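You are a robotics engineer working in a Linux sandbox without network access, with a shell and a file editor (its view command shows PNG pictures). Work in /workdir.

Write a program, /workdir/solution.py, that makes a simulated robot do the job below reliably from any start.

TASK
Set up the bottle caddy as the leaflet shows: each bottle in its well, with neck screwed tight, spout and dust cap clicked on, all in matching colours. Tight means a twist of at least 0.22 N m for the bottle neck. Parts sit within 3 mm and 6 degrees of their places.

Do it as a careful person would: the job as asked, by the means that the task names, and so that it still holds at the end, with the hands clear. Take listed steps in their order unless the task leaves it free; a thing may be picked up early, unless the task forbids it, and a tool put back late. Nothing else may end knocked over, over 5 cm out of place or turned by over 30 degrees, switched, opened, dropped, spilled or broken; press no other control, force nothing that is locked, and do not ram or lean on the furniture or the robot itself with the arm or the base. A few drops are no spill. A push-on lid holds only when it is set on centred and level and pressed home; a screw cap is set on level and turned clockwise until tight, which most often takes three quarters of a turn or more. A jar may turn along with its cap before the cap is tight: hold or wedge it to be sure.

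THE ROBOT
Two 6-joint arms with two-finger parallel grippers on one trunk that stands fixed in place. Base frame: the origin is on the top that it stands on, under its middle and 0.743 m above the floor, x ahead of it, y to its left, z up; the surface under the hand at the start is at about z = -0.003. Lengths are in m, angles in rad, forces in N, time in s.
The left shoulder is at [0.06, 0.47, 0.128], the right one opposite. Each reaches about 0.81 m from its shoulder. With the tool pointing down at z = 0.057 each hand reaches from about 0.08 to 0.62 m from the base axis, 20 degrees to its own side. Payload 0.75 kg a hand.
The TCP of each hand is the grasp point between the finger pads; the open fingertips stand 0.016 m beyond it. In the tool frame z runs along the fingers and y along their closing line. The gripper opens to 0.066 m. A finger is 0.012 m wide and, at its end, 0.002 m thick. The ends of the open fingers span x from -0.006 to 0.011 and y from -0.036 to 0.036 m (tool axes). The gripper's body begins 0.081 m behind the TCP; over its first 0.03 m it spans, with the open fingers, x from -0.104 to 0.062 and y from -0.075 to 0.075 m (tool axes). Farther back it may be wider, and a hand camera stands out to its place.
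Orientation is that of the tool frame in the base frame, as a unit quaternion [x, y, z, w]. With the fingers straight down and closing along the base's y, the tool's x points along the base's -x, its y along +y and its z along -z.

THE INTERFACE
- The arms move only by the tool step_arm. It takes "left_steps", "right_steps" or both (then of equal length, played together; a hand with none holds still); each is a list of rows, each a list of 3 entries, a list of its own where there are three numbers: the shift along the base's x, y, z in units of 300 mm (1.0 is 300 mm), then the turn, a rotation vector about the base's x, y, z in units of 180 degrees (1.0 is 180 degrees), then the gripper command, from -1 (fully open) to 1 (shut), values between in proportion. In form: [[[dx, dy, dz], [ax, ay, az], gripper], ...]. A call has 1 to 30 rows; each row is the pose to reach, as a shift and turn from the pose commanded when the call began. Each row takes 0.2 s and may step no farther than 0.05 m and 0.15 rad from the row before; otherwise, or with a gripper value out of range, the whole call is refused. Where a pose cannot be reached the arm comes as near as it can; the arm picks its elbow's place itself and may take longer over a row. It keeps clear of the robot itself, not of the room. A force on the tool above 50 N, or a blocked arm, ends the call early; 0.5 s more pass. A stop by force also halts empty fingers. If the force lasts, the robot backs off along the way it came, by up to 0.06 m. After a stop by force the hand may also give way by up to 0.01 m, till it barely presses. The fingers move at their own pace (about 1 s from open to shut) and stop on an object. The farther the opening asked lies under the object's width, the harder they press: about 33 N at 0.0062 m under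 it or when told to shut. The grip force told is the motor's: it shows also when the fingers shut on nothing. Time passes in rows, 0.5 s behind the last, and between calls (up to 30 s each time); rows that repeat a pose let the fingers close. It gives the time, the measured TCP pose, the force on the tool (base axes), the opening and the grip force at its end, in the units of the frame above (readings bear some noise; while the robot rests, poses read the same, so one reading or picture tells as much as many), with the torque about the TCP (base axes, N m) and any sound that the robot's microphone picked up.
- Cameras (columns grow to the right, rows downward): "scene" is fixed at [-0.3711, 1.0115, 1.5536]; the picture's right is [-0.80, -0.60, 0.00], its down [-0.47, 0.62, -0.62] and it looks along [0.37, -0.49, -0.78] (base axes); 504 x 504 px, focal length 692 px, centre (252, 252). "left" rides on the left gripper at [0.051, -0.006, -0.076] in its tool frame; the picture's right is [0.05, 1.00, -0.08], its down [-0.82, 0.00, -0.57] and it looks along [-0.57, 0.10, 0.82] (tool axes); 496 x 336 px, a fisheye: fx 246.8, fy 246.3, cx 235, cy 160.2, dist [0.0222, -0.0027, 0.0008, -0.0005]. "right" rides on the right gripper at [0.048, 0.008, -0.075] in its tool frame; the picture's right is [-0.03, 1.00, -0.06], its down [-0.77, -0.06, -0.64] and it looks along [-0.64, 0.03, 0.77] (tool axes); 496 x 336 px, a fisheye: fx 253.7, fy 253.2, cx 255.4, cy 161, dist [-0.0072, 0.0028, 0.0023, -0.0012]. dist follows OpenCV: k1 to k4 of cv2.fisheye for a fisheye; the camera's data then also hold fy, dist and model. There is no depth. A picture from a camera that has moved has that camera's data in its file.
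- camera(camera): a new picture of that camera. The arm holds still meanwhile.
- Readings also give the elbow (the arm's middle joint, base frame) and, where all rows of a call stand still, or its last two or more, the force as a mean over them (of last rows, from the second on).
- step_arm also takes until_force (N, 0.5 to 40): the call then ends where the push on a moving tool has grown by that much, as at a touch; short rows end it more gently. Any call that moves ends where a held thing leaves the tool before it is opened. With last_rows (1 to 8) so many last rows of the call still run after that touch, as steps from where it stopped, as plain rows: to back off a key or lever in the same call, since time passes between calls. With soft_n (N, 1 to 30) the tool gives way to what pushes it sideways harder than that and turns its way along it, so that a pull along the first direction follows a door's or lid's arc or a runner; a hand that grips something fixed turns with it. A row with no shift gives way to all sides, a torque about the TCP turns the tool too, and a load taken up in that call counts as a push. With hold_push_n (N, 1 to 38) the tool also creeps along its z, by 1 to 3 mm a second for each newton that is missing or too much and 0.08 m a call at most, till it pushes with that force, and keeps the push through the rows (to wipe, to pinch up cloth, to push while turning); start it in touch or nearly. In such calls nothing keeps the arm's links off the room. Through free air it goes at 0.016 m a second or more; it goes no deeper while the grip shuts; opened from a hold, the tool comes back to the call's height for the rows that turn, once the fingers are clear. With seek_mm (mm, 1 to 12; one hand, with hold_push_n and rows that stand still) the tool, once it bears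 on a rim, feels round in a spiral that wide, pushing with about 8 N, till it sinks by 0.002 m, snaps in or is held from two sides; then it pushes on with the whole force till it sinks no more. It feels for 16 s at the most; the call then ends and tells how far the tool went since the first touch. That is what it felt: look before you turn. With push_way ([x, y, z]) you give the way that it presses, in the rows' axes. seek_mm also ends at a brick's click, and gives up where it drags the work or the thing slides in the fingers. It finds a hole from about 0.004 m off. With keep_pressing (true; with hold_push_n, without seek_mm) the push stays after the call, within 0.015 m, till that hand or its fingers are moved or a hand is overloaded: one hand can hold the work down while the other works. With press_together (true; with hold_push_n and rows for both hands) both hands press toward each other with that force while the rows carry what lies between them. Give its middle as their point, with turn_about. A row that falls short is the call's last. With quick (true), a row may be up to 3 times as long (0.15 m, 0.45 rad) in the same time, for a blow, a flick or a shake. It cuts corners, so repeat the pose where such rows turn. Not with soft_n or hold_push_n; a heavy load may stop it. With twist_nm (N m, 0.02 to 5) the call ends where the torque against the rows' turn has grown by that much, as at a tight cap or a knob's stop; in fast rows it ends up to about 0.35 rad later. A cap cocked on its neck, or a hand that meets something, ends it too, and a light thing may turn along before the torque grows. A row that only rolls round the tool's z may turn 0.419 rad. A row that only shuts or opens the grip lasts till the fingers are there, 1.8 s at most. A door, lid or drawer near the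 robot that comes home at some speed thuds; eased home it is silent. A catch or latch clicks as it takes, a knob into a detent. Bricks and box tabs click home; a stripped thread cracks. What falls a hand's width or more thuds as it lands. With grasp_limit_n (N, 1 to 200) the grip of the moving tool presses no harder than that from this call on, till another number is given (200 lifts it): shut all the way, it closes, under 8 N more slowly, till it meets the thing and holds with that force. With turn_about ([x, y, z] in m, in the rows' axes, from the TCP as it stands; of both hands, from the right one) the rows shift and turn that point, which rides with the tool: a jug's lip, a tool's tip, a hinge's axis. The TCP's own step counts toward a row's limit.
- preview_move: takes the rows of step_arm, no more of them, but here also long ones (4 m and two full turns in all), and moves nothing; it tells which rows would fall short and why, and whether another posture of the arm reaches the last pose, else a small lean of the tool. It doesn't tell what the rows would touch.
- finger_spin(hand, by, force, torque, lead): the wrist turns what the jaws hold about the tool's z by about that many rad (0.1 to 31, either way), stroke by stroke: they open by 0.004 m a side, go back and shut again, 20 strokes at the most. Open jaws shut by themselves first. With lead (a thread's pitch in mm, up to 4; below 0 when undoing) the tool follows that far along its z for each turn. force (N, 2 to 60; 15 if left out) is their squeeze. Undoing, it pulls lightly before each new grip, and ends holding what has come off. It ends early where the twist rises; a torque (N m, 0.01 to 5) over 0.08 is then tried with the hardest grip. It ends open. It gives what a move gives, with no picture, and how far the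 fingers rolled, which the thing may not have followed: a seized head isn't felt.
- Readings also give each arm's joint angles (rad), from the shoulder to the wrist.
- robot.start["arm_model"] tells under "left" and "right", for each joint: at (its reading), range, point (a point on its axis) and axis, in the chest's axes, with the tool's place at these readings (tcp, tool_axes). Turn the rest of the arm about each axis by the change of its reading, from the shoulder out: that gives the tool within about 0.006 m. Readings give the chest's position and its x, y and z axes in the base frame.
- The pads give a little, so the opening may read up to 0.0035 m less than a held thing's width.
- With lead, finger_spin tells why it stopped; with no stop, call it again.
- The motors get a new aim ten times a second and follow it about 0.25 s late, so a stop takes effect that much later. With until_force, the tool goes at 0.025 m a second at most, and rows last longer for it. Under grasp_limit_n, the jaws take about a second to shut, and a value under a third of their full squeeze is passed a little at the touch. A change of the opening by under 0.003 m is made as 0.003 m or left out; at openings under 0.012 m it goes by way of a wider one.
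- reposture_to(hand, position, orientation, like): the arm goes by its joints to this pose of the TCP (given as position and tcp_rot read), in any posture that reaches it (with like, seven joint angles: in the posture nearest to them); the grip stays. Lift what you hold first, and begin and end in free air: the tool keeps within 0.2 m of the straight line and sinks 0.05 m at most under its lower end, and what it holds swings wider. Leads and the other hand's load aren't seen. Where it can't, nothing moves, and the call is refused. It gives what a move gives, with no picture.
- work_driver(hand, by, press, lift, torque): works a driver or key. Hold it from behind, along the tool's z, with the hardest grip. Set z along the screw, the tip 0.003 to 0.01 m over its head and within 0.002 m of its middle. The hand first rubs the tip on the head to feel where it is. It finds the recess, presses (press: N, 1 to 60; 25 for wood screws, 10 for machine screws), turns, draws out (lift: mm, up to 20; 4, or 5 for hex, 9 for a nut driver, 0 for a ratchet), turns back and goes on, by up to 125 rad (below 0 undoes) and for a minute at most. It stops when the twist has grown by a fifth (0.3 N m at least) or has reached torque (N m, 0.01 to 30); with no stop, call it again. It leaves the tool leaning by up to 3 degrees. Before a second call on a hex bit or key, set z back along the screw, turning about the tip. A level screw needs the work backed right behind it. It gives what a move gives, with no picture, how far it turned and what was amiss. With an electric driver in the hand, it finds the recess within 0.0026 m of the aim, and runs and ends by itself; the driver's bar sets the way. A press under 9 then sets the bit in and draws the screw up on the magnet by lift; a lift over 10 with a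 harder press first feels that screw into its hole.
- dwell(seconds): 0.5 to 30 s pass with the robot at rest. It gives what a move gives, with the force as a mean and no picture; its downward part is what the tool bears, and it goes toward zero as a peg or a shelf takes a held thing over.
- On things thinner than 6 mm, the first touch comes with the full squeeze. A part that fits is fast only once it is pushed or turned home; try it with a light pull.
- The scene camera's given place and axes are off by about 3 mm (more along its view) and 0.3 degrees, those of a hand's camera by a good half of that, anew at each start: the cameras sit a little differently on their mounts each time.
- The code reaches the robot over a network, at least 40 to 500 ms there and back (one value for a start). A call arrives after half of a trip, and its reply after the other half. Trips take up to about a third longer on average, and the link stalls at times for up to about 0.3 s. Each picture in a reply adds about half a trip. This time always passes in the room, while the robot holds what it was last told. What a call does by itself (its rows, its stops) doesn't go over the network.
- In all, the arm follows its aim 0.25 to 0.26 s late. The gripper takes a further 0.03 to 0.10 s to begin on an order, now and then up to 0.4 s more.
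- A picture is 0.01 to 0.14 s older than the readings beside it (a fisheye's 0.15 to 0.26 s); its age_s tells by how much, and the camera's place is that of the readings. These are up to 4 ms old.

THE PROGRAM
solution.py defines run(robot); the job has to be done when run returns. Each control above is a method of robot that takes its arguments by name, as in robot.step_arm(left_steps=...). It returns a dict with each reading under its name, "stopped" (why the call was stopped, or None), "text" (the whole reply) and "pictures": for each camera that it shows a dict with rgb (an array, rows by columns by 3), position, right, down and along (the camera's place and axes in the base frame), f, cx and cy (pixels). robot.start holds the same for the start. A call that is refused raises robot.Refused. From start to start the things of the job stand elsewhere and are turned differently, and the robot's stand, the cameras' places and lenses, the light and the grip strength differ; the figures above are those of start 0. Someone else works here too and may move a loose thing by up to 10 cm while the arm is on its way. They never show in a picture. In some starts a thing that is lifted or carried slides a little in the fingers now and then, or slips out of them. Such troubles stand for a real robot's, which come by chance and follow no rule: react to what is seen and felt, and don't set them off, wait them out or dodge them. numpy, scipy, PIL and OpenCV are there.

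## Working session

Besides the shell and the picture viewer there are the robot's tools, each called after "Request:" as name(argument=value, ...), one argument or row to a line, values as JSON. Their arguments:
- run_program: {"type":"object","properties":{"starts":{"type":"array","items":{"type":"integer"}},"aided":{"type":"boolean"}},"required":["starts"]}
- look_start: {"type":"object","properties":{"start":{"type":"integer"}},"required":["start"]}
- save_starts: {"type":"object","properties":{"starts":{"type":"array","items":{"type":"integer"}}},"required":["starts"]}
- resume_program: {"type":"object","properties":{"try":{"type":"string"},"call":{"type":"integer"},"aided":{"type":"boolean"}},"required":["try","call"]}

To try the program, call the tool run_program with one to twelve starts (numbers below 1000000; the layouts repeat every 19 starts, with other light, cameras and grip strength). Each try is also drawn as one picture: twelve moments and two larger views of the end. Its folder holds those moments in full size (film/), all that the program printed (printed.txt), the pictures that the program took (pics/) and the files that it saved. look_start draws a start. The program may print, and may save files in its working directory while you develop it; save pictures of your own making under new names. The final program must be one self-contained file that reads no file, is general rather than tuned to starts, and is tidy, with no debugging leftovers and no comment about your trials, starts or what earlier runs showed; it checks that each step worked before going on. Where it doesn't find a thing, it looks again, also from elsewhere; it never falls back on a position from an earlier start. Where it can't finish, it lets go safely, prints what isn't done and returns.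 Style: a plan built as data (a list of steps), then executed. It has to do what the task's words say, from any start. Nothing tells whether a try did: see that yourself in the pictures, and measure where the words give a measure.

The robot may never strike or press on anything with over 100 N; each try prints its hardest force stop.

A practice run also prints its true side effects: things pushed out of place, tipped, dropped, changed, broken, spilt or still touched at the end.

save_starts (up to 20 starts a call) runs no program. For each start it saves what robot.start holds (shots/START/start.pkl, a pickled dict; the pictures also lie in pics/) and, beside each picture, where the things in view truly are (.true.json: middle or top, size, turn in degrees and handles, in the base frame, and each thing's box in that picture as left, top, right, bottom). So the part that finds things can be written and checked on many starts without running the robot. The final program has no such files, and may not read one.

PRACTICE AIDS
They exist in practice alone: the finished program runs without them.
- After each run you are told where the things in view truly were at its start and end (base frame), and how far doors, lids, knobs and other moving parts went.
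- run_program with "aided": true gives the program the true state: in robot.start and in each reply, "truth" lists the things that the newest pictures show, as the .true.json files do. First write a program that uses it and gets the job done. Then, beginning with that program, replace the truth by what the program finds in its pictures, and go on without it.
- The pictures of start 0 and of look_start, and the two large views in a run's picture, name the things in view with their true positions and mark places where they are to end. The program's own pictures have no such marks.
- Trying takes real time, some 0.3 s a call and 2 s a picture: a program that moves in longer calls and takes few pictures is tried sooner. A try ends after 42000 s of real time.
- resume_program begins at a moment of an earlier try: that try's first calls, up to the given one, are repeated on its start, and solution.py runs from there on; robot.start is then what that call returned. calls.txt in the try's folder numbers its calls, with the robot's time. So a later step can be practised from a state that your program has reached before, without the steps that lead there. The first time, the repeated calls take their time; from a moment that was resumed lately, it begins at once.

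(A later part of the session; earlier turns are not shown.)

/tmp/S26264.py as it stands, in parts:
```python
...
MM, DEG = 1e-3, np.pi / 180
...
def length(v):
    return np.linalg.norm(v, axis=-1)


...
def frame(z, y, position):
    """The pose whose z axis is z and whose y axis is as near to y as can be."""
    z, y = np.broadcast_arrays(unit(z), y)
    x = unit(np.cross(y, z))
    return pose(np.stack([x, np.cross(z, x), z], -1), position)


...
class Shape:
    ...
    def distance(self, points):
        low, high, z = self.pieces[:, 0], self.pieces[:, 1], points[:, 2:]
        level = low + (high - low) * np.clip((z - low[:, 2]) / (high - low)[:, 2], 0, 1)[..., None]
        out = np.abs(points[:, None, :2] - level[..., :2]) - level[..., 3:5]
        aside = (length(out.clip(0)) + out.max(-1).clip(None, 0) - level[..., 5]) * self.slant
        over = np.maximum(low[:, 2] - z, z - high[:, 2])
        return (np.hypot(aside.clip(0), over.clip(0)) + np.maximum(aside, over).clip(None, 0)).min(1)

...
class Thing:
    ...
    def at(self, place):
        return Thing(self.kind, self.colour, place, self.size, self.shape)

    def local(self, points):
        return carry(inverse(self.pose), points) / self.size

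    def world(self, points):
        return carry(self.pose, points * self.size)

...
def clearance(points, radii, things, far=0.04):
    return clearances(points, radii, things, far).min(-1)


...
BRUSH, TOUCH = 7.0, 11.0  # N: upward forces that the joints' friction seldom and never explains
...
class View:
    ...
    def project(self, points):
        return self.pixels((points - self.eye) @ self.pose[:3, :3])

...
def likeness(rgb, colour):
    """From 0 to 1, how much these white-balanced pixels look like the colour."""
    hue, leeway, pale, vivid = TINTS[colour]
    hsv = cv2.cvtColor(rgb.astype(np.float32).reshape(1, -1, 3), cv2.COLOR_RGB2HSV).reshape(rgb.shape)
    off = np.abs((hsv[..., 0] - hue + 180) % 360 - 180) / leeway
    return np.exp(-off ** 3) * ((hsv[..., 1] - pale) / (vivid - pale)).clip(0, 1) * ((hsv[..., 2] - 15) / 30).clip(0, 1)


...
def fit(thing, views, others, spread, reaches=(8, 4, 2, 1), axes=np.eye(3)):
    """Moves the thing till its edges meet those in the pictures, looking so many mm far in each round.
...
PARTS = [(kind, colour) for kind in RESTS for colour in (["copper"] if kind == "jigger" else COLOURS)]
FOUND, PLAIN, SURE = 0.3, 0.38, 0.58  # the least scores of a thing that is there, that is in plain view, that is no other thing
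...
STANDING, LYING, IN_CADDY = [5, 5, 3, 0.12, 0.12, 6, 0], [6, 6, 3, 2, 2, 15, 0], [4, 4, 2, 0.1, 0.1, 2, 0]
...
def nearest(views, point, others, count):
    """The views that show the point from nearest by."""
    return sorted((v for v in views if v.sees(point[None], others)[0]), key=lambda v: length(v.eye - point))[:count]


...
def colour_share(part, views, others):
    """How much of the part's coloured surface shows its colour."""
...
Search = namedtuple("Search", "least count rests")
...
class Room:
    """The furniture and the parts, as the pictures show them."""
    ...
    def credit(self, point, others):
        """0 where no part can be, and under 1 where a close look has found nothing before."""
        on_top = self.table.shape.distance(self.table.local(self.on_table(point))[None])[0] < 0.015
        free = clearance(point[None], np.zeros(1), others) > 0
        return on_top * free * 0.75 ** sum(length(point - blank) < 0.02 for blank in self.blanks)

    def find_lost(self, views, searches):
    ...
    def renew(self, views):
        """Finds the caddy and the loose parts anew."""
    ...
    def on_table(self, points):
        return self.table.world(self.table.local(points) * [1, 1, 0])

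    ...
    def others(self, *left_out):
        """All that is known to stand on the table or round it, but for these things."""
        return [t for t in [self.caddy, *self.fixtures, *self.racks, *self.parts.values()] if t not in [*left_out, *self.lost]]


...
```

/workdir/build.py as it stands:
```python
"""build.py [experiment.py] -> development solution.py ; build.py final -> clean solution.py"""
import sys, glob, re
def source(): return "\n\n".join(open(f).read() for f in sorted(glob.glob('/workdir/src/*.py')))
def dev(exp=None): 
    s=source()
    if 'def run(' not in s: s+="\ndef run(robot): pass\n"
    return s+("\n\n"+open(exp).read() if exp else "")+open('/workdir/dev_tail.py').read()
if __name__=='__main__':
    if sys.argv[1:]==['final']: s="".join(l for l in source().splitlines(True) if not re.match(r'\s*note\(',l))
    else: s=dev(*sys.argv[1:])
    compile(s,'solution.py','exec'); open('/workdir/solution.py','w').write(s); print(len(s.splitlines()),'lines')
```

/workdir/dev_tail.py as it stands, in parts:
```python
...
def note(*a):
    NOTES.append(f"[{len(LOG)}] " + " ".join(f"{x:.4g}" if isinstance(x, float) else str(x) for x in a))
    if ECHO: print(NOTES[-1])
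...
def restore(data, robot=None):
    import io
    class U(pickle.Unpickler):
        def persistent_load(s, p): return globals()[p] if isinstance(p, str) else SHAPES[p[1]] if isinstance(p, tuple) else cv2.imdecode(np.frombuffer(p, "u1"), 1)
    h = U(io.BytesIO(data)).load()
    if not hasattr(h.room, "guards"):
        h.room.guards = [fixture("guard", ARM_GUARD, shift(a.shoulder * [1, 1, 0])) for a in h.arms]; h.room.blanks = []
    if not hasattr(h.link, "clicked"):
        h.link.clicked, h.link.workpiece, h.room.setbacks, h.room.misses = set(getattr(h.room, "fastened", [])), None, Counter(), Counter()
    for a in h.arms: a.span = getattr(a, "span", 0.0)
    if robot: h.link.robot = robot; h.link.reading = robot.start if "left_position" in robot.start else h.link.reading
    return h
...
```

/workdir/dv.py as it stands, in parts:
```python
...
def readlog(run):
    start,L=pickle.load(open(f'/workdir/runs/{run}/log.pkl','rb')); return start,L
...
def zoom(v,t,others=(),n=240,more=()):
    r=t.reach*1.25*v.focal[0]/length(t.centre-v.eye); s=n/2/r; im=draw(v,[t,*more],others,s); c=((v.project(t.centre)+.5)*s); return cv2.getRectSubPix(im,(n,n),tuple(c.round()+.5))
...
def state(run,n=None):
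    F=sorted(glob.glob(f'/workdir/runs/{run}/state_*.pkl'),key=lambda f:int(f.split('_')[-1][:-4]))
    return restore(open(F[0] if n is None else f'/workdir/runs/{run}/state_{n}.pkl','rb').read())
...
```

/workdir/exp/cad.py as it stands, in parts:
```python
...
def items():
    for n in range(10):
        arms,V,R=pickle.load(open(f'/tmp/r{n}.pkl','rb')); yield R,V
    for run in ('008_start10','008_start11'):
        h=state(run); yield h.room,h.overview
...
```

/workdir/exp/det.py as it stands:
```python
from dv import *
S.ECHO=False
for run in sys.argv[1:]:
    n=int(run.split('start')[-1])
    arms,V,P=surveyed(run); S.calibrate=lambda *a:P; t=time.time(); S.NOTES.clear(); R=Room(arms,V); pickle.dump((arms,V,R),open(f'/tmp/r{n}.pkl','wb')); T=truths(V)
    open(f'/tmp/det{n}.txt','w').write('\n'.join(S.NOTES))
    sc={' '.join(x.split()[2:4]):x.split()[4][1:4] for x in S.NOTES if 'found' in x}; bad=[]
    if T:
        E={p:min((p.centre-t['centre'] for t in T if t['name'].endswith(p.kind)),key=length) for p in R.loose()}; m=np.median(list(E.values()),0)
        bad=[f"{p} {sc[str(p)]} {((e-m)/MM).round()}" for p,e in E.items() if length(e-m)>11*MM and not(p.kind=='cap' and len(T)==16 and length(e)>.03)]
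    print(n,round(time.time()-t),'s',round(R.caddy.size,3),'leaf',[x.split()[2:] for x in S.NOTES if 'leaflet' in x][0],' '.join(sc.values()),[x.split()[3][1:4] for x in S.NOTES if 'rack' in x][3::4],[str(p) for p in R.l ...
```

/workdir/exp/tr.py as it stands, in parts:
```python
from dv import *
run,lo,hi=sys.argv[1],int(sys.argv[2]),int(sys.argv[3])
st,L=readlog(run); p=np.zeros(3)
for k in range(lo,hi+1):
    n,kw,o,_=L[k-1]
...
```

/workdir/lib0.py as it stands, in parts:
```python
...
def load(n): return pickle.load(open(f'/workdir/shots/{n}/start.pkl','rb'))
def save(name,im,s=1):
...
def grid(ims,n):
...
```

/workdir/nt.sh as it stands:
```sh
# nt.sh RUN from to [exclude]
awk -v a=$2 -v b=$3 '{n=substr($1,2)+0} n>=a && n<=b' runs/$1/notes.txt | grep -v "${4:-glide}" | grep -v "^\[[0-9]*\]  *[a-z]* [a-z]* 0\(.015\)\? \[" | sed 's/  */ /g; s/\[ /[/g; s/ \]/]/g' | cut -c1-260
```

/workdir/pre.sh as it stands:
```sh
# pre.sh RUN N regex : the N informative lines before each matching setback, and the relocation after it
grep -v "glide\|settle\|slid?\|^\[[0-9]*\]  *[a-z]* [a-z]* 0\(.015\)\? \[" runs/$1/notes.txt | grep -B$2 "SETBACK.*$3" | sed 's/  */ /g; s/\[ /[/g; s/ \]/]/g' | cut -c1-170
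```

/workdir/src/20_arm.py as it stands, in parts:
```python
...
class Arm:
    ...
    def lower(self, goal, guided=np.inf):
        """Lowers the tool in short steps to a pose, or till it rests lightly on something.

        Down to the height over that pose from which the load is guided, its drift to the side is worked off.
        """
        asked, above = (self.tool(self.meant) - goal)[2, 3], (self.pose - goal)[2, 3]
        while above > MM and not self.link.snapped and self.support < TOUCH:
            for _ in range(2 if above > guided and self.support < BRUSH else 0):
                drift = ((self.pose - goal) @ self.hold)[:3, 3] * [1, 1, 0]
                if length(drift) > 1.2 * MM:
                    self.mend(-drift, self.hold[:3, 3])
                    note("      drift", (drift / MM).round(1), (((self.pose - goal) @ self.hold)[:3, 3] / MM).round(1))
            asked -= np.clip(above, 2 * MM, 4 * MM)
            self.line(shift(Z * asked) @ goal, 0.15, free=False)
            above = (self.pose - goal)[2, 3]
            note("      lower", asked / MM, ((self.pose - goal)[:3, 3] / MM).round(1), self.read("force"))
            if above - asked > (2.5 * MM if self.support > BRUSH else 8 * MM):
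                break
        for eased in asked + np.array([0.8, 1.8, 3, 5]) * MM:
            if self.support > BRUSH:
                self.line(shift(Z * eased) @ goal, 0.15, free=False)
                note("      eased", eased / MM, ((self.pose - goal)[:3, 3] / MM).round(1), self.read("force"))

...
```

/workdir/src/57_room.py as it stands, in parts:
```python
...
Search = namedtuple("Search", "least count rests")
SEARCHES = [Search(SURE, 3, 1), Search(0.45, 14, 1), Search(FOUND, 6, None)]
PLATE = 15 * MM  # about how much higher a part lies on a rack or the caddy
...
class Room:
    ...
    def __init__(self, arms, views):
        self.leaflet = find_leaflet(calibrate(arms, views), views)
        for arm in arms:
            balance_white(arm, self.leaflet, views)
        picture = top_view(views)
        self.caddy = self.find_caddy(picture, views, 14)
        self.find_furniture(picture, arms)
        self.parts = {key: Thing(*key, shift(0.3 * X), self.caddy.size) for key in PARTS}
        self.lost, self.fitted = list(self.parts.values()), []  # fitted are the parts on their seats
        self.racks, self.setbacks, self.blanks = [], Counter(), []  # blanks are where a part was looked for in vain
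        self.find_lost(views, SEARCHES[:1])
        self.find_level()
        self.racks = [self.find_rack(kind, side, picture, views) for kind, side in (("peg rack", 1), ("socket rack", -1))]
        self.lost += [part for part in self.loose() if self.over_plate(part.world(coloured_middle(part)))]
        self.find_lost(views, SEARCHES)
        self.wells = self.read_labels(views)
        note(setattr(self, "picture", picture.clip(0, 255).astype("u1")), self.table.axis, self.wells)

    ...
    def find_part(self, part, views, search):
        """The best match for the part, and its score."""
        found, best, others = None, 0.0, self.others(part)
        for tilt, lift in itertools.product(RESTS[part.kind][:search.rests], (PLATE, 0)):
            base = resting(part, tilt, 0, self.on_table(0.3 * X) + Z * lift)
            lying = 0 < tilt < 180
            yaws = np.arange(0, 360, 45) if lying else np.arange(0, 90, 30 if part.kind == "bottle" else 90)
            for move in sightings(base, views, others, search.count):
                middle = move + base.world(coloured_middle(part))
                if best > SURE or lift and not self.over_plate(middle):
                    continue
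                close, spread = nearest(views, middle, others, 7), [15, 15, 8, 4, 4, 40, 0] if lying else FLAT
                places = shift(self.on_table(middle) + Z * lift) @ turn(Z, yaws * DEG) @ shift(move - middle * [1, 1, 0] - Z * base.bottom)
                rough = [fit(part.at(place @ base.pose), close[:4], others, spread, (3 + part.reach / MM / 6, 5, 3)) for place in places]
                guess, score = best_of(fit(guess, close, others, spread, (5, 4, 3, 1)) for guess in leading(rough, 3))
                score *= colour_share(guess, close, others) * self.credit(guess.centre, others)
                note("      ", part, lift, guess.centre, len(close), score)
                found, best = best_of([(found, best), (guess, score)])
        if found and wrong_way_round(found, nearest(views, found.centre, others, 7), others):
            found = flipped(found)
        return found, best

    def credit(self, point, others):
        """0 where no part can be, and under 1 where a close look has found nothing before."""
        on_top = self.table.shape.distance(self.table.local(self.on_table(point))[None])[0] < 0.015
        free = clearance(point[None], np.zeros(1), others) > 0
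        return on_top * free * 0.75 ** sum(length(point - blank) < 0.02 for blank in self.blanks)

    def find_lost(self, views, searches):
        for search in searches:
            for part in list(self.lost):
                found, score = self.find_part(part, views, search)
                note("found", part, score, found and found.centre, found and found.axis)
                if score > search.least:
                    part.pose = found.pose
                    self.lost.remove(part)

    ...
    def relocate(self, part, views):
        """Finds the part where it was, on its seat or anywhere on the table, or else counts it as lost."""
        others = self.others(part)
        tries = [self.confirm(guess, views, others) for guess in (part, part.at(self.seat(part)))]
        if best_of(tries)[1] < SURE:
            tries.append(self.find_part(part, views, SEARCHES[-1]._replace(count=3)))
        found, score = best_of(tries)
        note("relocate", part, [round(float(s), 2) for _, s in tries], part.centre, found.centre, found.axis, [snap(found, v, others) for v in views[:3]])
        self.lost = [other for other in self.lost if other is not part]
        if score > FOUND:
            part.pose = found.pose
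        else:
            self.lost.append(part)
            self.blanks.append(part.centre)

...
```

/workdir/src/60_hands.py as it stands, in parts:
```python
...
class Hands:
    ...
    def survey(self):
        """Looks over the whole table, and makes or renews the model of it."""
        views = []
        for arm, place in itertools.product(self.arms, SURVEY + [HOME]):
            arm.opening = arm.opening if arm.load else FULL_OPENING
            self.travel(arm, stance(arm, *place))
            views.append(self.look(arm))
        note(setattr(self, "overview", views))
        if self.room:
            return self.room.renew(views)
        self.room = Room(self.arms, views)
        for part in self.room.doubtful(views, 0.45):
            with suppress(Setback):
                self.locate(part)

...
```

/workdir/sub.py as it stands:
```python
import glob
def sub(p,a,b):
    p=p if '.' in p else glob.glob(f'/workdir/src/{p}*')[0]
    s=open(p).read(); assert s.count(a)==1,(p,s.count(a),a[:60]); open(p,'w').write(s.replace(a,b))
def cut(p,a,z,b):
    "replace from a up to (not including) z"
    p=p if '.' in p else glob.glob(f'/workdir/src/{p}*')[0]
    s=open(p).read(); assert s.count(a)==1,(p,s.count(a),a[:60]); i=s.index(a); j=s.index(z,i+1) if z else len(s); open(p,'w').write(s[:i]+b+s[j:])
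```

Request:
resume_program(
  try="036_start114",
  call=651,
  aided=true,
)

```text
start 114: the program ran to its end; ended at 984 s after 10 calls; force stops 0; side effects: none; picture: runs/037_start114/film.png
truly, at the start (base frame, m): lime bottle middle [0.436, 0.065, 0.051], turned 85.0 degrees; orange bottle middle [0.33, 0.37, 0.051], turned -161.0 degrees; hibiscus bottle middle [0.445, 0.364, 0.051], turned -136.0 degrees; agave bottle middle [0.391, 0.244, 0.051], turned -57.0 degrees; copper jigger middle [0.186, -0.244, 0.04], turned 82.0 degrees; bottle neck middle [0.235, -0.508, 0.02], turned 48.0 degrees; pour spout middle [0.509, -0.292, 0.009], turned -11.0 degrees; dust cap middle [0.348, 0.467, 0.004], turned 94.0 degrees; bottle neck middle [0.222, -0.303, 0.02], turned -142.0 degrees; pour spout middle [0.395, -0.142, 0.009], turned 1.0 degrees; dust cap middle [0.16, 0.051, 0.004], turned -116.0 degrees; bottle neck middle [0.423, -0.019, 0.02], turned 168.0 degrees; pour spout middle [0.301, -0.305, 0.009], turned -14.0 degrees; dust cap middle [0.508, 0.472, 0.004], turned 119.0 degrees; bottle neck middle [0.172, -0.09, 0.02], turned -154.0 degrees; pour spout middle [0.439, -0.491, 0.009], turned -19.0 degrees
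truly, at the end (base frame, m): lime bottle middle [0.331, 0.149, 0.069], turned 86.0 degrees; orange bottle middle [0.327, 0.07, 0.069], turned 86.0 degrees; hibiscus bottle middle [0.321, -0.009, 0.069], turned 175.0 degrees; agave bottle middle [0.316, -0.088, 0.069], turned -4.0 degrees; copper jigger middle [0.186, -0.244, 0.04], turned 82.0 degrees; pour spout middle [0.509, -0.292, 0.009], turned -11.0 degrees; dust cap middle [0.348, 0.467, 0.004], turned 94.0 degrees; bottle neck middle [0.327, 0.07, 0.135], turned -121.0 degrees; pour spout middle [0.395, -0.142, 0.009], turned 1.0 degrees; dust cap middle [0.16, 0.051, 0.004], turned -116.0 degrees; bottle neck middle [0.321, -0.009, 0.135], turned -144.0 degrees; pour spout middle [0.301, -0.305, 0.009], turned -14.0 degrees; dust cap middle [0.508, 0.472, 0.004], turned 119.0 degrees; bottle neck middle [0.316, -0.088, 0.135], turned -166.0 degrees; pour spout middle [0.439, -0.491, 0.009], turned -19.0 degrees; dust cap middle [0.406, 0.486, 0.004], turned -166.0 degrees
[3]     released 0.7179 10.19 [ 0.1  0.2 -2. ]
[4]         glide 3 [-0.5 -0.5 -0.1] [ 0.2 -3.6  6.   0.1 -4.  -2.2]
[5]     released 0.7239 -4.569 [-5.3 -8.1 -2.1]
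[6]         glide 2 [ 0.2  0.5 -1.1] [-0.2  3.5 -1.7  0.9 -0.2 -3.6]
[7]     released 0.7105 -2.482 [ 6.1 10.2  1.1]
[8]         glide 6 [ 0.7  0.8 -2.1] [-0.8  8.3 -5.9  1.1  2.7 -2.8]
[9]     caddy 0.57 [0.9 2.1 0. ] -3.933
[9]     below 0.74 [-0.5  0.2  1.2] #0
[10]     seated 0.64 [ 0.3 -0.1 -0.7] 0.6722 #1 ([('bottle', [316, -88, 69], 0), ('neck', [316, -88, 135], 0)], array([314.5, -88.8, 139. ]))
```

```bash
cd /workdir && sh pre.sh 036_start107 8 "reach"; echo; sh pre.sh 036_start112 3 "no room"; grep -A8 "SETBACK.*no room" runs/036_start112/notes.txt | grep -v glide | cut -c1-170; grep "found orange spout" runs/036_start112/notes.txt; echo; sh pre.sh 036_start111 12 "not go in"; echo;  sh pre.sh 036_start116 12 "not go in"; echo; sh pre.sh 036_start108 7 "not seen"
```

```text
[833] seated 0.69 [-0.7 0.1 -0.1] 0.6205 #204 
[833] STEP click red spout checkpoint 833
[833] STEP insert green cap checkpoint 833
[833] choice green cap [10.5, inf, 11.1, inf] left 60
[839] refit green cap 1 0.83 [0. -0. 1.2] [1.8 -0.3 0.4] #205
[841] refit green cap 2 0.81 [0.3 -1.1 1.1] [1.6 -0.3 0.1] #206
[841] open end green cap 0.07
[842] robot: step_arm ["left hand out of reach, approached as far as the arm can: row 3 (row 3: the arm would meet the robot's body; short by 0.005 m and 0.0 rad)"]
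[843] SETBACK insert green cap the left arm did not get there: out of reach 

[800] clicked 
[800] STEP insert orange spout checkpoint 800
[800] choice orange spout [176.4, inf, 127.8, inf, inf, inf] left -113
[800] SETBACK insert orange spout there is no room to handle the orange spout 
[800] SETBACK insert orange spout there is no room to handle the orange spout 
[807]        orange spout 0 [0.155  0.3172 0.0111] 0 0
[807]        orange spout 0.015 [0.2502 0.2188 0.0256] 2 0
[807]        orange spout 0 [0.1439 0.3186 0.0002] 2 0
[807]        orange spout 0 [0.154  0.317  0.0155] 0 0
[807]        orange spout 0 [0.1415 0.318  0.0264] 0 0
[70] found orange spout 0.4532 [0.2229 0.4997 0.0011] [-0.6057  0.7781 -0.1664]
[70] found orange spout 0.3227 [0.4067 0.4928 0.015 ] [-0.6055  0.7931 -0.0655]
[70] found orange spout 0.3293 [0.2201 0.4895 0.0127] [-0.601   0.7964 -0.068 ]
[70] found orange spout 0.3657 [0.2401 0.4814 0.02  ] [0.8304 0.4435 0.3374]
[144] found orange spout 0.3534 [ 0.4988 -0.2921  0.0203] [-0.0423  0.989  -0.1418]
[144] found orange spout 0.3534 [ 0.4988 -0.2921  0.0203] [-0.0423  0.989  -0.1418]
[144] found orange spout 0.7353 [ 0.2462  0.4972 -0.0074] [-0.7192  0.5944 -0.3597]
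[1040] found orange spout 0.4055 [ 0.4926 -0.2917  0.0251] [-0.4988  0.8611 -0.0981]
[1040] found orange spout 0.4055 [ 0.4926 -0.2917  0.0251] [-0.4988  0.8611 -0.0981]
[1040] found orange spout 0.4055 [ 0.4926 -0.2917  0.0251] [-0.4988  0.8611 -0.0981]

[1155] drift [1.5 -0.1 0.] [1.5 -0.1 13.5]
[1156] drift [1.5 -0.1 0.] [1. 0.1 13.5]
[1157] lower 10.48 [1.2 -0.1 13.7] [-0.4 -1.8 4.1]
[1158] drift [1.3 -0.2 0.] [-0.5 -1. 13.9]
[1159] lower 6.484 [-0.8 -0. 8.7] [0.7 -3.1 3.5]
[1160] lower 2.484 [-1. -0.1 5.2] [0.4 -2.3 3.3]
[1161] lower -1.516 [-0.7 0.2 3.5] [0.3 -2.8 4.9]
[1162] lower -4.975 [-0.8 0.3 2.] [0.1 -2.3 5.6]
[1163] lower -6.991 [-0.5 -0.3 -0.5] [0.5 0.7 6.8]
[1164] swung? 0.2899 0.7506 0.6004
[1164] hold red cap 0.75 [4.6 -0.1 0.5] [0. -56.7 -0.1] #258
[1164] in 19.37 [-12.2 1.4 30.3] 56.32 
[1165] SETBACK insert red cap the red cap does not go in 

[1224] lower -7.252 [0.5 0.9 0.4] [1.4 -2.7 3.6]
[1225] hold yellow cap 0.63 [-0.2 0.1 -0.1] [-0.1 -0.9 -0.1] #281
[1225] in 19.9 [0.3 0.7 20.5] 0.5846 
[1226] robot: step_arm ['head pan, tilt: [0.082, 0.97]']
[1226] lower -0.503 [0.5 0.8 8.3] [0.8 -2.1 3.1]
[1227] hold yellow cap 0.6 [-0.1 0. -0.2] [-0.1 -0.6 -0.1] #282
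[1227] in 9.148 [0. 0.8 17.9] 1.14 
[1228] robot: step_arm ['head pan, tilt: [0.082, 0.97]']
[1228] lower 6.245 [0.5 0.7 16.4] [0. -1.6 3.7]
[1229] hold yellow cap 0.62 [0.1 0. 0.1] [-0.1 0.6 -0.1] #283
[1229] in -1.6 [0.1 0.1 15.2] 0.8557 
[1230] robot: step_arm ['head pan, tilt: [0.082, 0.97]']
[1230] SETBACK insert yellow cap the yellow cap does not go in 

[336] hold yellow bottle 0.41 [0.1 -0.1 -0.] [0.2 0. -0.3] #72
[336] in -3 [-0.8 0.9 -1.9] 0.508 
[338] released 0.4379 0.06537 [1.2 -1.6 0.8]
[340] pushed? 0.126 0.1263
[340] caddy 0.13 [0. 0. -0.] -1.636
[340] below 0.14 [-0. 0. -0.7] #73
[340] seated 0.56 [-1.1 0.5 -2.7] 0.789 #74 
[340] SETBACK insert yellow bottle the yellow bottle is not seen on its seat 
```

```bash
cd /workdir && grep -c "head pan" runs/03[2-6]*/notes.txt | grep -v ":0"; grep "head pan" runs/036_start116/notes.txt | awk '{print $6,$7,$8}' | uniq -c | head; sh nt.sh 036_start116 1208 1245 "head pan" | cut -c1-150;  ./py exp/tr.py 036_start116 1217 1232 | cut -c1-200
```

```text
runs/036_start116/notes.txt:1034
    331 tilt: [0.082, 0.97]']
      1 tilt: [0.082, 0.97]',
     67 tilt: [0.082, 0.97]']
      1 tilt: [0.082, 0.97]',
     61 tilt: [0.082, 0.97]']
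      1 tilt: [0.082, 0.97]',
     70 tilt: [0.082, 0.97]']
      1 tilt: [0.082, 0.97]',
     32 tilt: [0.082, 0.97]']
      1 tilt: [0.082, 0.97]',
[1210] settle 2 [-0.5 -1. 1.1]
[1211] hold yellow cap 0.74 [0. 0. 0.] [0. -0.1 0.] #279
[1211] refit yellow bottle 1 0.63 [-0.1 0. 0.2] [-0. 0. -0.1] #280
[1212] glide 2 [-1.2 -0.1 -3.7] [-3.3 4.1 5.7 5.6 1.2 -8.5]
[1215] settle 2 [-1.3 -0.6 0.5]
[1216] drift [1.3 0.6 0.] [1.1 -0.4 14.4]
[1217] glide 2 [0.7 -1.4 2.7] [-1.6 4.2 -9.9 10.5 3. -1.8]
[1217] lower 10.75 [0.7 -1.4 13.4] [0.2 -10.4 3.5]
[1218] drift [1. -1.5 0.] [0.9 -1.1 12.8]
[1219] drift [0.9 -1.1 0.] [0.8 -0.8 12.2]
[1220] glide 2 [0.9 0.7 0.5] [-1.2 2.9 -2.2 10.9 7.7 -8.5]
[1220] lower 6.748 [0.9 0.7 7.2] [1.1 -8.2 3.]
[1221] glide 2 [1. 1. 3.6] [-1.4 1.2 -9.2 9.7 13.9 -5.2]
[1221] lower 2.748 [1. 1. 6.4] [-0.8 4. -0.3]
[1222] glide 2 [1.2 1. 6.1] [-1.5 0.8 -16.3 8.1 19.2 -1.]
[1222] lower -1.252 [1.2 1. 4.9] [0.9 -4.6 3.1]
[1223] glide 2 [1.1 1.5 6.5] [-1.6 -1.1 -14.3 8.4 20.2 -0.6]
[1223] lower -5.252 [1.1 1.5 1.3] [0.8 -4.9 2.3]
[1224] glide 2 [0.5 0.9 7.7] [-2.9 -2.2 -15.5 8.7 19.1 -2.3]
[1224] lower -7.252 [0.5 0.9 0.4] [1.4 -2.7 3.6]
[1225] hold yellow cap 0.63 [-0.2 0.1 -0.1] [-0.1 -0.9 -0.1] #281
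[1225] in 19.9 [0.3 0.7 20.5] 0.5846 
[1226] glide 2 [0.5 0.8 8.8] [-3.1 -3.3 -16.7 9.4 19.6 -2.8]
[1226] lower -0.503 [0.5 0.8 8.3] [0.8 -2.1 3.1]
[1227] hold yellow cap 0.6 [-0.1 0. -0.2] [-0.1 -0.6 -0.1] #282
[1227] in 9.148 [0. 0.8 17.9] 1.14 
[1228] glide 2 [0.5 0.7 10.2] [-2.8 -5.9 -16.3 9. 18. 0.1]
[1228] lower 6.245 [0.5 0.7 16.4] [0. -1.6 3.7]
[1229] hold yellow cap 0.62 [0.1 0. 0.1] [-0.1 0.6 -0.1] #283
[1229] in -1.6 [0.1 0.1 15.2] 0.8557 
[1230] glide 6 [-0.4 2.5 8.2] [-2.6 -6.8 -12.5 4.5 18.5 6.6]
[1230] SETBACK insert yellow cap the yellow cap does not go in 
[1230] choice yellow cap [7.4, 24.7, 36.0] left 54
[1231] glide 19 [0.3 1.2 4.] [-0.5 -6.5 -6.1 3. 12.5 5.5]
[1233] glide 8 [0.1 -1.4 2.6] [-1.1 0.6 -10.8 1.2 13. -3.3]
[1234] hold yellow cap 0.65 [0.4 -0. -0.8] [0.1 1.1 0.1] #284
[1235] glide 4 [-0.1 0.8 0.2] [-1.7 1.4 -2. 4.3 5.6 -3.3]
[1236] glide 2 [0.2 -0.1 0.6] [-1.2 1.3 -4.3 3.5 5.8 -1.9]
[1236] lower 13 [0.2 -0.1 13.6] [0.6 -0.5 2.8]
[1237] glide 2 [0.3 -0.9 1.1] [-1.5 -0.4 -5.5 3.5 4.6 -2.]
[1237] lower 9 [0.3 -0.9 10.1] [0.2 -2. 3.8]
[1238] glide 2 [0.1 -0.3 0.5] [-1.2 1.5 -4.3 2.8 5. -0.5]
[1238] lower 5 [0.1 -0.3 5.5] [0. -0.8 3.9]
[1239] glide 2 [0.3 -0.7 2.3] [-0.6 -2.1 -6.7 3.2 10.2 -2.7]
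[1239] lower 1 [0.3 -0.7 3.3] [0.8 1.3 5.5]
[1240] glide 2 [0.5 -0.6 3.7] [3.7 -4.9 -5.1 -2.7 13.6 1.2]
[1240] lower -2.343 [0.5 -0.6 1.4] [2.6 -1.1 13.3]
[1241] glide 2 [0.4 -0.4 3.1] [3.7 -3.1 -4.8 -2.9 12.7 2.1]
[1241] eased -1.543 [0.4 -0.4 1.5] [1.7 -2.2 6.8]
[1243] released 0.7961 -2.131 [0.1 -4.2 3.5]
[1244] glide 6 [0.1 0.2 0.4] [1.4 0.8 -1. -1.1 3.7 -1.4]
[1245] refit yellow cap 1 0.85 [-1.2 0.3 1.7] [-0.2 -0.4 -0.3] #285
1217 step_a l [284.4 -74.9 221.4] w15.2 F[0.2, -10.4, 3.5] 
1218 step_a l [284.4 -74.4 220.6] w15.2 F[1.2, -9.9, 2.0] 
1219 step_a l [284.3 -74.  220.1] w15.2 F[1.9, -9.2, 1.2] 
1220 step_a l [284.7 -72.4 215.9] w15.2 F[1.1, -8.2, 3.0] 
1221 step_a l [284.7 -72.3 214.3] w15.2 F[-0.8, 4.0, -0.3] 
1222 step_a l [284.9 -72.1 213.4] w15.2 F[0.9, -4.6, 3.1] 
1223 step_a l [284.7 -71.7 209.7] w15.2 F[0.8, -4.9, 2.3] 
1224 step_a l [284.4 -71.7 208.5] w15.2 F[1.4, -2.7, 3.6] 
1225 camera l 
1226 step_a l [284.6 -72.1 206. ] w15.2 F[0.8, -2.1, 3.1] 
1227 camera l 
1228 step_a l [284.6 -72.  203.1] w15.2 F[0.0, -1.6, 3.7] 
1229 camera l 
1230 step_a l [283.6 -71.7 252.7] w15.2 F[-0.1, 2.1, -4.6] 
1231 step_a l [ 48.3 150.5 171.8] w15.2 F[2.5, -8.6, 0.3] 
1232 camera l 
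```

```bash
cd /workdir && grep "orange spout\|orange cap\|rack" runs/036_start112/notes.txt | grep -v "^\[[0-9]*\]  *[a-z]* [a-z]* 0\(.015\)\? \[" | sed 's/  */ /g' | cut -c1-170 | head -50; ./py exp/det.py 036_start112; cat > exp/t1.py <<'E'
from dv import *
arms,V,R=pickle.load(open('/tmp/r112.pkl','rb'))
j=R.parts['spout','orange']; others=R.others(j)
h=state('036_start112',1040); 
ims=[]
ax=np.array([-0.4988,0.8611,-0.0981]); t=j.at(frame(ax,np.cross(Z,ax),np.array([0.4926,-0.2917,0.0251])-ax*j.height/2))
for T in (j,t):
  for v in nearest(V,T.centre,[],5):
        z=zoom(v,T,others); cv2.putText(z,f"{v.i} {length(v.eye-T.centre):.2f} {fit(T,[v],others,LYING)[1]:.2f} {colour_share(T,[v],others):.2f}",(2,14),0,.5,(0,255,255)); ims.append(z)
save('a',grid(ims,5))
E
./py exp/t1.py
```

```text
[70] found orange spout 0.4532 [0.2229 0.4997 0.0011] [-0.6057 0.7781 -0.1664]
[70] open end orange cap 0.1
[70] found orange cap 0.8682 [0.1346 0.3123 0.0034] [ 0.5684 0.8221 -0.0327]
[70] peg rack 0.571 [0.2257 0.3991 0.0104]
[70] peg rack 0.6857 [0.2245 0.394 0.0114]
[70] peg rack 0.6933 [0.2247 0.3944 0.0109]
[70] peg rack 0.6893 [0.2246 0.3943 0.011 ]
[70] socket rack 0.6042 [ 0.4963 -0.245 0.0113]
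[70] socket rack 0.6063 [ 0.4962 -0.245 0.0113]
[70] socket rack 0.608 [ 0.4962 -0.245 0.0113]
[70] socket rack 0.6073 [ 0.4962 -0.245 0.0114]
[70] found orange spout 0.3227 [0.4067 0.4928 0.015 ] [-0.6055 0.7931 -0.0655]
[70] found orange spout 0.3293 [0.2201 0.4895 0.0127] [-0.601 0.7964 -0.068 ]
[70] found orange spout 0.3657 [0.2401 0.4814 0.02 ] [0.8304 0.4435 0.3374]
[77] relocate orange spout [0.12, 0.0, 0.11] [0.2401 0.4814 0.02 ] [0.2349 0.4824 0.0147] [0.7537 0.557 0.3488] ['#0', '#1', '#2']
[77] STEP clear orange spout 
[144] found orange spout 0.3534 [ 0.4988 -0.2921 0.0203] [-0.0423 0.989 -0.1418]
[144] found orange spout 0.3534 [ 0.4988 -0.2921 0.0203] [-0.0423 0.989 -0.1418]
[144] found orange spout 0.7353 [ 0.2462 0.4972 -0.0074] [-0.7192 0.5944 -0.3597]
[144] STEP clear orange cap 
[800] STEP insert orange spout checkpoint 800
[800] choice orange spout [176.4, inf, 127.8, inf, inf, inf] left -113
[800] SETBACK insert orange spout there is no room to handle the orange spout 
[807] relocate orange spout [0.0, 0.0, 0.0] [ 0.2462 0.4972 -0.0074] [ 0.2462 0.4972 -0.0074] [-0.7192 0.5944 -0.3597] ['#176', '#177', '#178']
[971] STEP insert orange spout checkpoint 971
[1040] found orange spout 0.4055 [ 0.4926 -0.2917 0.0251] [-0.4988 0.8611 -0.0981]
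[1040] found orange spout 0.4055 [ 0.4926 -0.2917 0.0251] [-0.4988 0.8611 -0.0981]
[1040] found orange spout 0.4055 [ 0.4926 -0.2917 0.0251] [-0.4988 0.8611 -0.0981]
[1040] choice orange spout [inf, 8.4, inf, 11.6] right 52
[1044] refit orange spout 1 0.72 [ 1.5 -1.5 -0.1] [ 3.5 1.8 -6.6] #217
[1047] refit orange spout 2 0.77 [-0.8 1.2 1.2] [2. 0.8 0.6] #218
[1049] refit orange spout 2 0.76 [-0.2 0.2 0.2] [ 0.3 0.1 -0.2] #219
[1051] took orange spout 23.4 24.08 13.6 0 [-2.5 -1.8 0.6]
[1053] hold orange spout 0.64 [ 0.2 -0.2 -0.9] [0.2 1.4 0.2] #220
[1058] hold orange spout 0.4 [1.5 0.1 0.2] [0.1 5.3 0.1] #221
[1061] hold orange spout 0.44 [ 0.1 0.1 -0. ] [0.1 0.2 0.1] #223
[1065] hold orange spout 0.46 [ 0. -0. -0.3] [ 0. -0. 0.] #225
[1077] hold orange spout 0.57 [ 0.1 -0.1 1.4] [ 0. -2.8 0. ] #227
[1081] STEP click orange spout checkpoint 1081
[1081] choice orange spout [0.1, 7.6] left 0
[1088] refit orange spout 1 0.34 [2.7 2.3 0.8] [-0. 0. -0.2] #230
[1090] refit orange spout 2 0.4 [ 0.3 -0.1 0.5] [-0. 0. 0.1] #231
[1092] refit orange spout 2 0.43 [-0.6 0.1 -1.6] [0. 0. 0.3] #232
[1202] STEP insert orange cap checkpoint 1202
[1202] choice orange cap [26.3, inf, 9.8, inf] left 113
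[1206] refit orange cap 1 0.86 [-0. -0.1 0.3] [-1.4 0.9 -0.1] #257
[1210] refit orange cap 2 0.8 [ 0.5 -0. -1.2] [-1. 0.7 -0.3] #258
[1210] open end orange cap 0.3
[1214] refit orange cap 2 0.91 [0.4 0.2 0.5] [ 1.5 -1. -0.1] #259
[1217] took orange cap 12.8 15.61 4.6 0.2272 [ 0.1 -3.7 -0.2]
112 81 s 1.02 leaf ['17', '13', '443.7'] .73 .47 .79 .77 .88 .81 .81 .84 .58 .77 .36 .68 .75 .87 .86 .93 .61 ['.68', '.60'] [] []Traceback (most recent call last):
  File "/workdir/exp/t1.py", line 4, in <module>
    h=state('036_start112',1040);
  File "/workdir/dv.py", line 86, in state
    return restore(open(F[0] if n is None else f'/workdir/runs/{run}/state_{n}.pkl','rb').read())
                   ~~~~^^^^^^^^^^^^^^^^^^^^^^^^^^^^^^^^^^^^^^^^^^^^^^^^^^^^^^^^^^^^^^^^^^
FileNotFoundError: [Errno 2] No such file or directory: '/workdir/runs/036_start112/state_1040.pkl'
```

View /workdir/v/a.png

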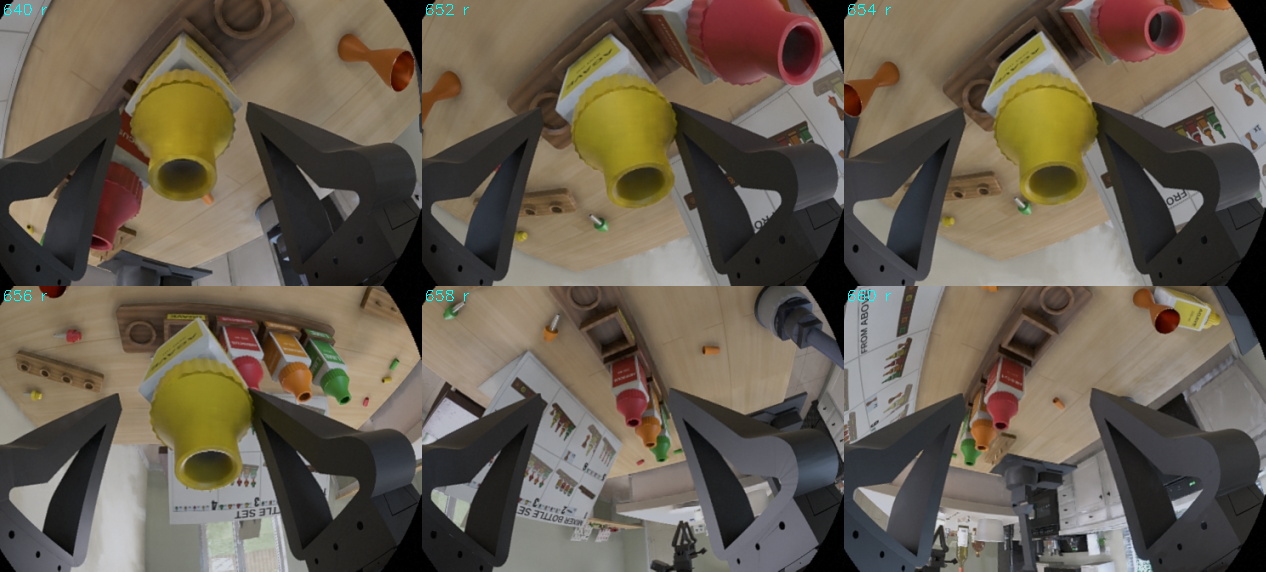

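```bash
cd /workdir && sed -i "/^h=state/d" exp/t1.py && cat >> exp/t1.py <<'E'
for r in ('036_start116','036_start115'):
    st,L=readlog(r); print(list(st), {k:(np.round(p['position'],2).tolist()) for k,p in st['pictures'].items()})
E
./py exp/t1.py
```

```text
['stopped', 'text', 'clock', 'left_position', 'left_tcp_rot', 'left_force', 'left_moment', 'left_gripper_width', 'left_grasp_force', 'left_joint angles', 'left_elbow', 'right_position', 'right_tcp_rot', 'right_force', 'right_moment', 'right_gripper_width', 'right_grasp_force', 'right_joint angles', 'right_elbow', 'chest position', 'chest axes', 'head pan, tilt', 'pictures', 'arm_model'] {'scene': [-0.09, 0.01, 0.66], 'right': [0.24, -0.19, 0.36], 'left': [0.3, 0.07, 0.28]}
['stopped', 'text', 'clock', 'left_position', 'left_tcp_rot', 'left_force', 'left_moment', 'left_gripper_width', 'left_grasp_force', 'left_joint angles', 'left_elbow', 'right_position', 'right_tcp_rot', 'right_force', 'right_moment', 'right_gripper_width', 'right_grasp_force', 'right_joint angles', 'right_elbow', 'chest position', 'chest axes', 'pictures', 'arm_model'] {'scene': [0.01, 0.94, 1.08], 'right': [0.27, -0.27, 0.38], 'left': [0.35, 0.46, 0.27]}
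```

View /workdir/v/a.png

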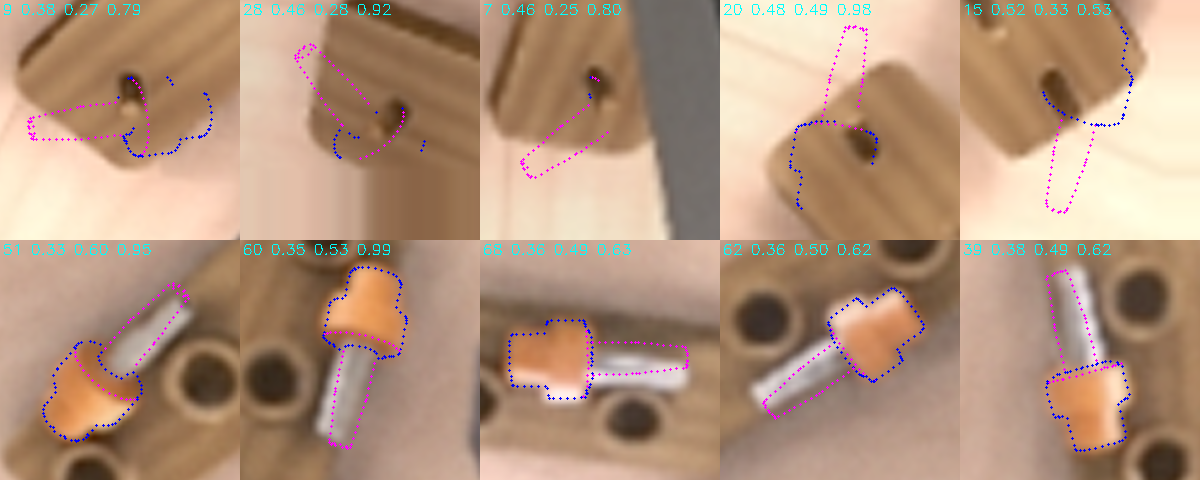

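```bash
cd /workdir && cat > /tmp/e.py <<'E'
from sub import *
cut('57','    def credit(self, point, others):','    def find_lost(','''    def credit(self, part, others):
        """0 where the part cannot be; under 1 where it would stick in things, or where a close look has found nothing before."""
        on_top = self.table.shape.distance(self.table.local(self.on_table(part.centre))[None])[0] < 0.015
        gaps = clearance(np.vstack([part.centre, part.world(part.shape.points)])[:, None], np.zeros(1), [self.table, *others])
        blanks = sum(length(part.centre - blank) < 0.04 for blank in self.blanks[part.kind, part.colour])
        return on_top * (gaps[0] > 0) * np.clip(1.6 + gaps.min() / (8 * MM), 0, 1) * 0.75 ** blanks

''')
sub('57','self.credit(guess.centre, others)','self.credit(guess, others)')
sub('57','''        self.racks, self.setbacks, self.blanks = [], Counter(), []  # blanks are where a part was looked for in vain
''','''        self.racks, self.setbacks = [], Counter()
        self.blanks = {key: [] for key in PARTS}  # where each part was looked for in vain
''')
sub('57','self.blanks.append(part.centre)','self.blanks[part.kind, part.colour].append(part.centre)')
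sub('57','Search(FOUND, 6, None)','Search(FOUND / 2, 6, None)')
sub('60','''            return self.room.renew(views)
        self.room = Room(self.arms, views)
''','''            self.room.renew(views)
        else:
            self.room = Room(self.arms, views)
''')
sub('60','''makes or renews the model of it."""''','''makes or renews the model of it. What stays in doubt is looked at from close by."""''')
sub('20','''            above = (self.pose - goal)[2, 3]
            note("      lower"''','''            before, above = above, (self.pose - goal)[2, 3]
            note("      lower"''')
sub('20','''            if above - asked > (2.5 * MM if self.support > BRUSH else 8 * MM):
''','''            if above - asked > (2.5 * MM if self.support > BRUSH else 8 * MM if before - above < 1.5 * MM else 20 * MM):
''')
E
PYTHONPATH=. python3 /tmp/e.py; sed -i 's/^    for a in h.arms: a.span/    if isinstance(h.room.blanks, list): h.room.blanks = {k: [] for k in PARTS}\n    for a in h.arms: a.span/' dev_tail.py; (./py exp/det.py 036_start{107,108,109,110,111,112} 035_start{106,58} > /tmp/o1 2>&1 &  ./py exp/det.py 036_start{113,114,115,116} 035_start{100,101,102,104,47} > /tmp/o2 2>&1; wait); cat /tmp/o1 /tmp/o2; grep "orange spout" /tmp/det112.txt | sort -k10 -n | awk '$NF>0.2 || /found/' | cut -c1-120
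```

```text
107 34 s 0.935 leaf ['16', '12', '408.1'] .51 .69 .69 .64 .88 .81 .75 .84 .75 .81 .66 .86 .73 .83 .79 .86 .77 ['.65', '.71'] [] []
108 30 s 1.039 leaf ['14', '16', '415.4'] .80 .78 .81 .78 .63 .83 .85 .87 .84 .89 .83 .82 .80 .94 .94 .95 .89 ['.64', '.57'] [] []
109 29 s 1.026 leaf ['14', '15', '402.8'] .77 .70 .69 .68 .83 .81 .77 .81 .78 .80 .68 .84 .76 .89 .93 .86 .68 ['.55', '.44'] [] []
110 38 s 0.925 leaf ['16', '14', '417.6'] .60 .52 .72 .59 .90 .77 .79 .81 .79 .78 .68 .78 .63 .81 .88 .94 .73 ['.26', '.51'] [] []
111 45 s 1.002 leaf ['16', '16', '416.8'] .68 .73 .77 .71 .51 .84 .79 .83 .83 .87 .81 .87 .86 .90 .94 .89 .61 ['.41', '.49'] [] []
112 117 s 1.02 leaf ['17', '13', '443.7'] .73 .44 .79 .77 .82 .81 .81 .84 .58 .77 .32 .68 .75 .87 .86 .93 .58 ['.68', '.60'] [] []
106 34 s 0.973 leaf ['15', '14', '409.7'] .75 .66 .74 .77 .88 .85 .87 .84 .81 .86 .77 .83 .83 .93 .95 .89 .89 ['.39', '.46'] [] []
58 60 s 0.933 leaf ['17', '13', '393.1'] .71 .73 .67 .73 .76 .84 .77 .89 .79 .86 .80 .87 .66 .89 .89 .94 .88 ['.67', '.69'] [] []
113 31 s 1.012 leaf ['18', '17', '444.1'] .70 .71 .74 .68 .84 .74 .82 .84 .67 .79 .82 .85 .76 .94 .94 .83 .75 ['.51', '.39'] [] []
114 30 s 1.015 leaf ['16', '18', '432.7'] .80 .85 .73 .74 .68 .83 .83 .84 .79 .84 .88 .86 .90 .95 .83 .97 .84 ['.59', '.47'] [] []
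115 53 s 0.934 leaf ['23', '11', '394.2'] .62 .60 .58 .72 .83 .81 .81 .85 .80 .88 .82 .88 .78 .89 .85 .91 .85 ['.52', '.64'] [] []
116 31 s 1.028 leaf ['18', '17', '445.9'] .87 .80 .82 .75 .81 .84 .77 .88 .78 .85 .85 .81 .70 .89 .84 .92 .83 ['.63', '.56'] [] []
100 39 s 0.954 leaf ['14', '17', '424.5'] .73 .70 .74 .67 .87 .87 .79 .87 .79 .81 .53 .87 .71 .89 .92 .96 .80 ['.72', '.69'] [] []
101 33 s 0.956 leaf ['25', '15', '443.6'] .66 .71 .70 .65 .62 .79 .74 .76 .73 .80 .73 .79 .49 .92 .81 .88 .81 ['.44', '.52'] [] []
102 27 s 1.083 leaf ['15', '13', '420.4'] .67 .71 .59 .65 .87 .82 .76 .82 .59 .80 .84 .79 .62 .91 .88 .87 .84 ['.58', '.38'] [] []
104 67 s 1.028 leaf ['15', '13', '425.9'] .75 .71 .84 .78 .83 .73 .81 .84 .66 .87 .67 .66 .47 .92 .83 .84 .83 ['.68', '.55'] [] []
47 31 s 1.029 leaf ['14', '14', '425.9'] .66 .76 .69 .68 .80 .71 .71 .82 .80 .88 .63 .78 .69 .92 .81 .72 .68 ['.66', '.62'] [] []
[0]        orange spout 0 [0.1278 0.2939 0.0013] 7 0.2092
[0]        orange spout 0 [0.2229 0.4997 0.0011] 7 0.2675
[0]        orange spout 0.015 [0.2201 0.4895 0.0127] 6 0.2496
[0]        orange spout 0.015 [0.2201 0.4895 0.0127] 6 0.2496
[0] found orange spout 0.283 [ 0.505  -0.3212  0.0189] [-0.0558 -0.9969 -0.0554]
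[0] found orange spout 0.3227 [0.4067 0.4928 0.015 ] [-0.6055  0.7931 -0.0655]
[0] found orange spout 0.3227 [0.4067 0.4928 0.015 ] [-0.6055  0.7931 -0.0655]
[0] found orange spout 0.3267 [0.2401 0.4814 0.02  ] [0.8304 0.4435 0.3374]
[0]        orange spout 0.015 [ 0.4899 -0.3121  0.0316] 7 0.2748
[0]        orange spout 0 [ 0.505  -0.3212  0.0189] 7 0.283
[0]        orange spout 0.015 [ 0.489  -0.3112  0.0235] 7 0.2917
[0]        orange spout 0.015 [ 0.489  -0.3112  0.0235] 7 0.2917
[0]        orange spout 0.015 [ 0.489  -0.3112  0.0235] 7 0.2917
[0]        orange spout 0.015 [ 0.4913 -0.3115  0.0181] 7 0.3161
[0]        orange spout 0 [0.4067 0.4928 0.015 ] 7 0.3227
[0]        orange spout 0 [0.4067 0.4928 0.015 ] 7 0.3227
[0]        orange spout 0.015 [0.2401 0.4814 0.02  ] 6 0.3267
```

```bash
cd /workdir && cat > exp/t1.py <<'E'
from dv import *
arms,V,R=pickle.load(open('/tmp/r112.pkl','rb'))
c=np.array([0.4926,-0.2917,0.0251]); ims=[[],[],[]]
for v in nearest(V,c,[],6):
    p=tuple(v.project(c).tolist()); rgb=cv2.GaussianBlur(v.rgb,(0,0),.8)*v.arm.balance
    like=likeness(rgb,'orange'); hsv=cv2.cvtColor(rgb.astype('f4'),cv2.COLOR_RGB2HSV)
    ch=np.exp(-(np.abs((hsv[...,0]-27+180)%360-180)/11)**3)*hsv[...,1]*hsv[...,2]/160
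    for k,im in enumerate((v.rgb,cv2.applyColorMap((like*255).astype('u1'),cv2.COLORMAP_JET)[...,::-1],cv2.applyColorMap((ch.clip(0,1)*255).astype('u1'),cv2.COLORMAP_JET)[...,::-1])):
        ims[k].append(cv2.resize(cv2.getRectSubPix(np.ascontiguousarray(im),(80,80),p),None,fx=2.5,fy=2.5,interpolation=0))
save('a',grid(sum(ims,[]),6))
E
./py exp/t1.py
```

```text
(no output)
```

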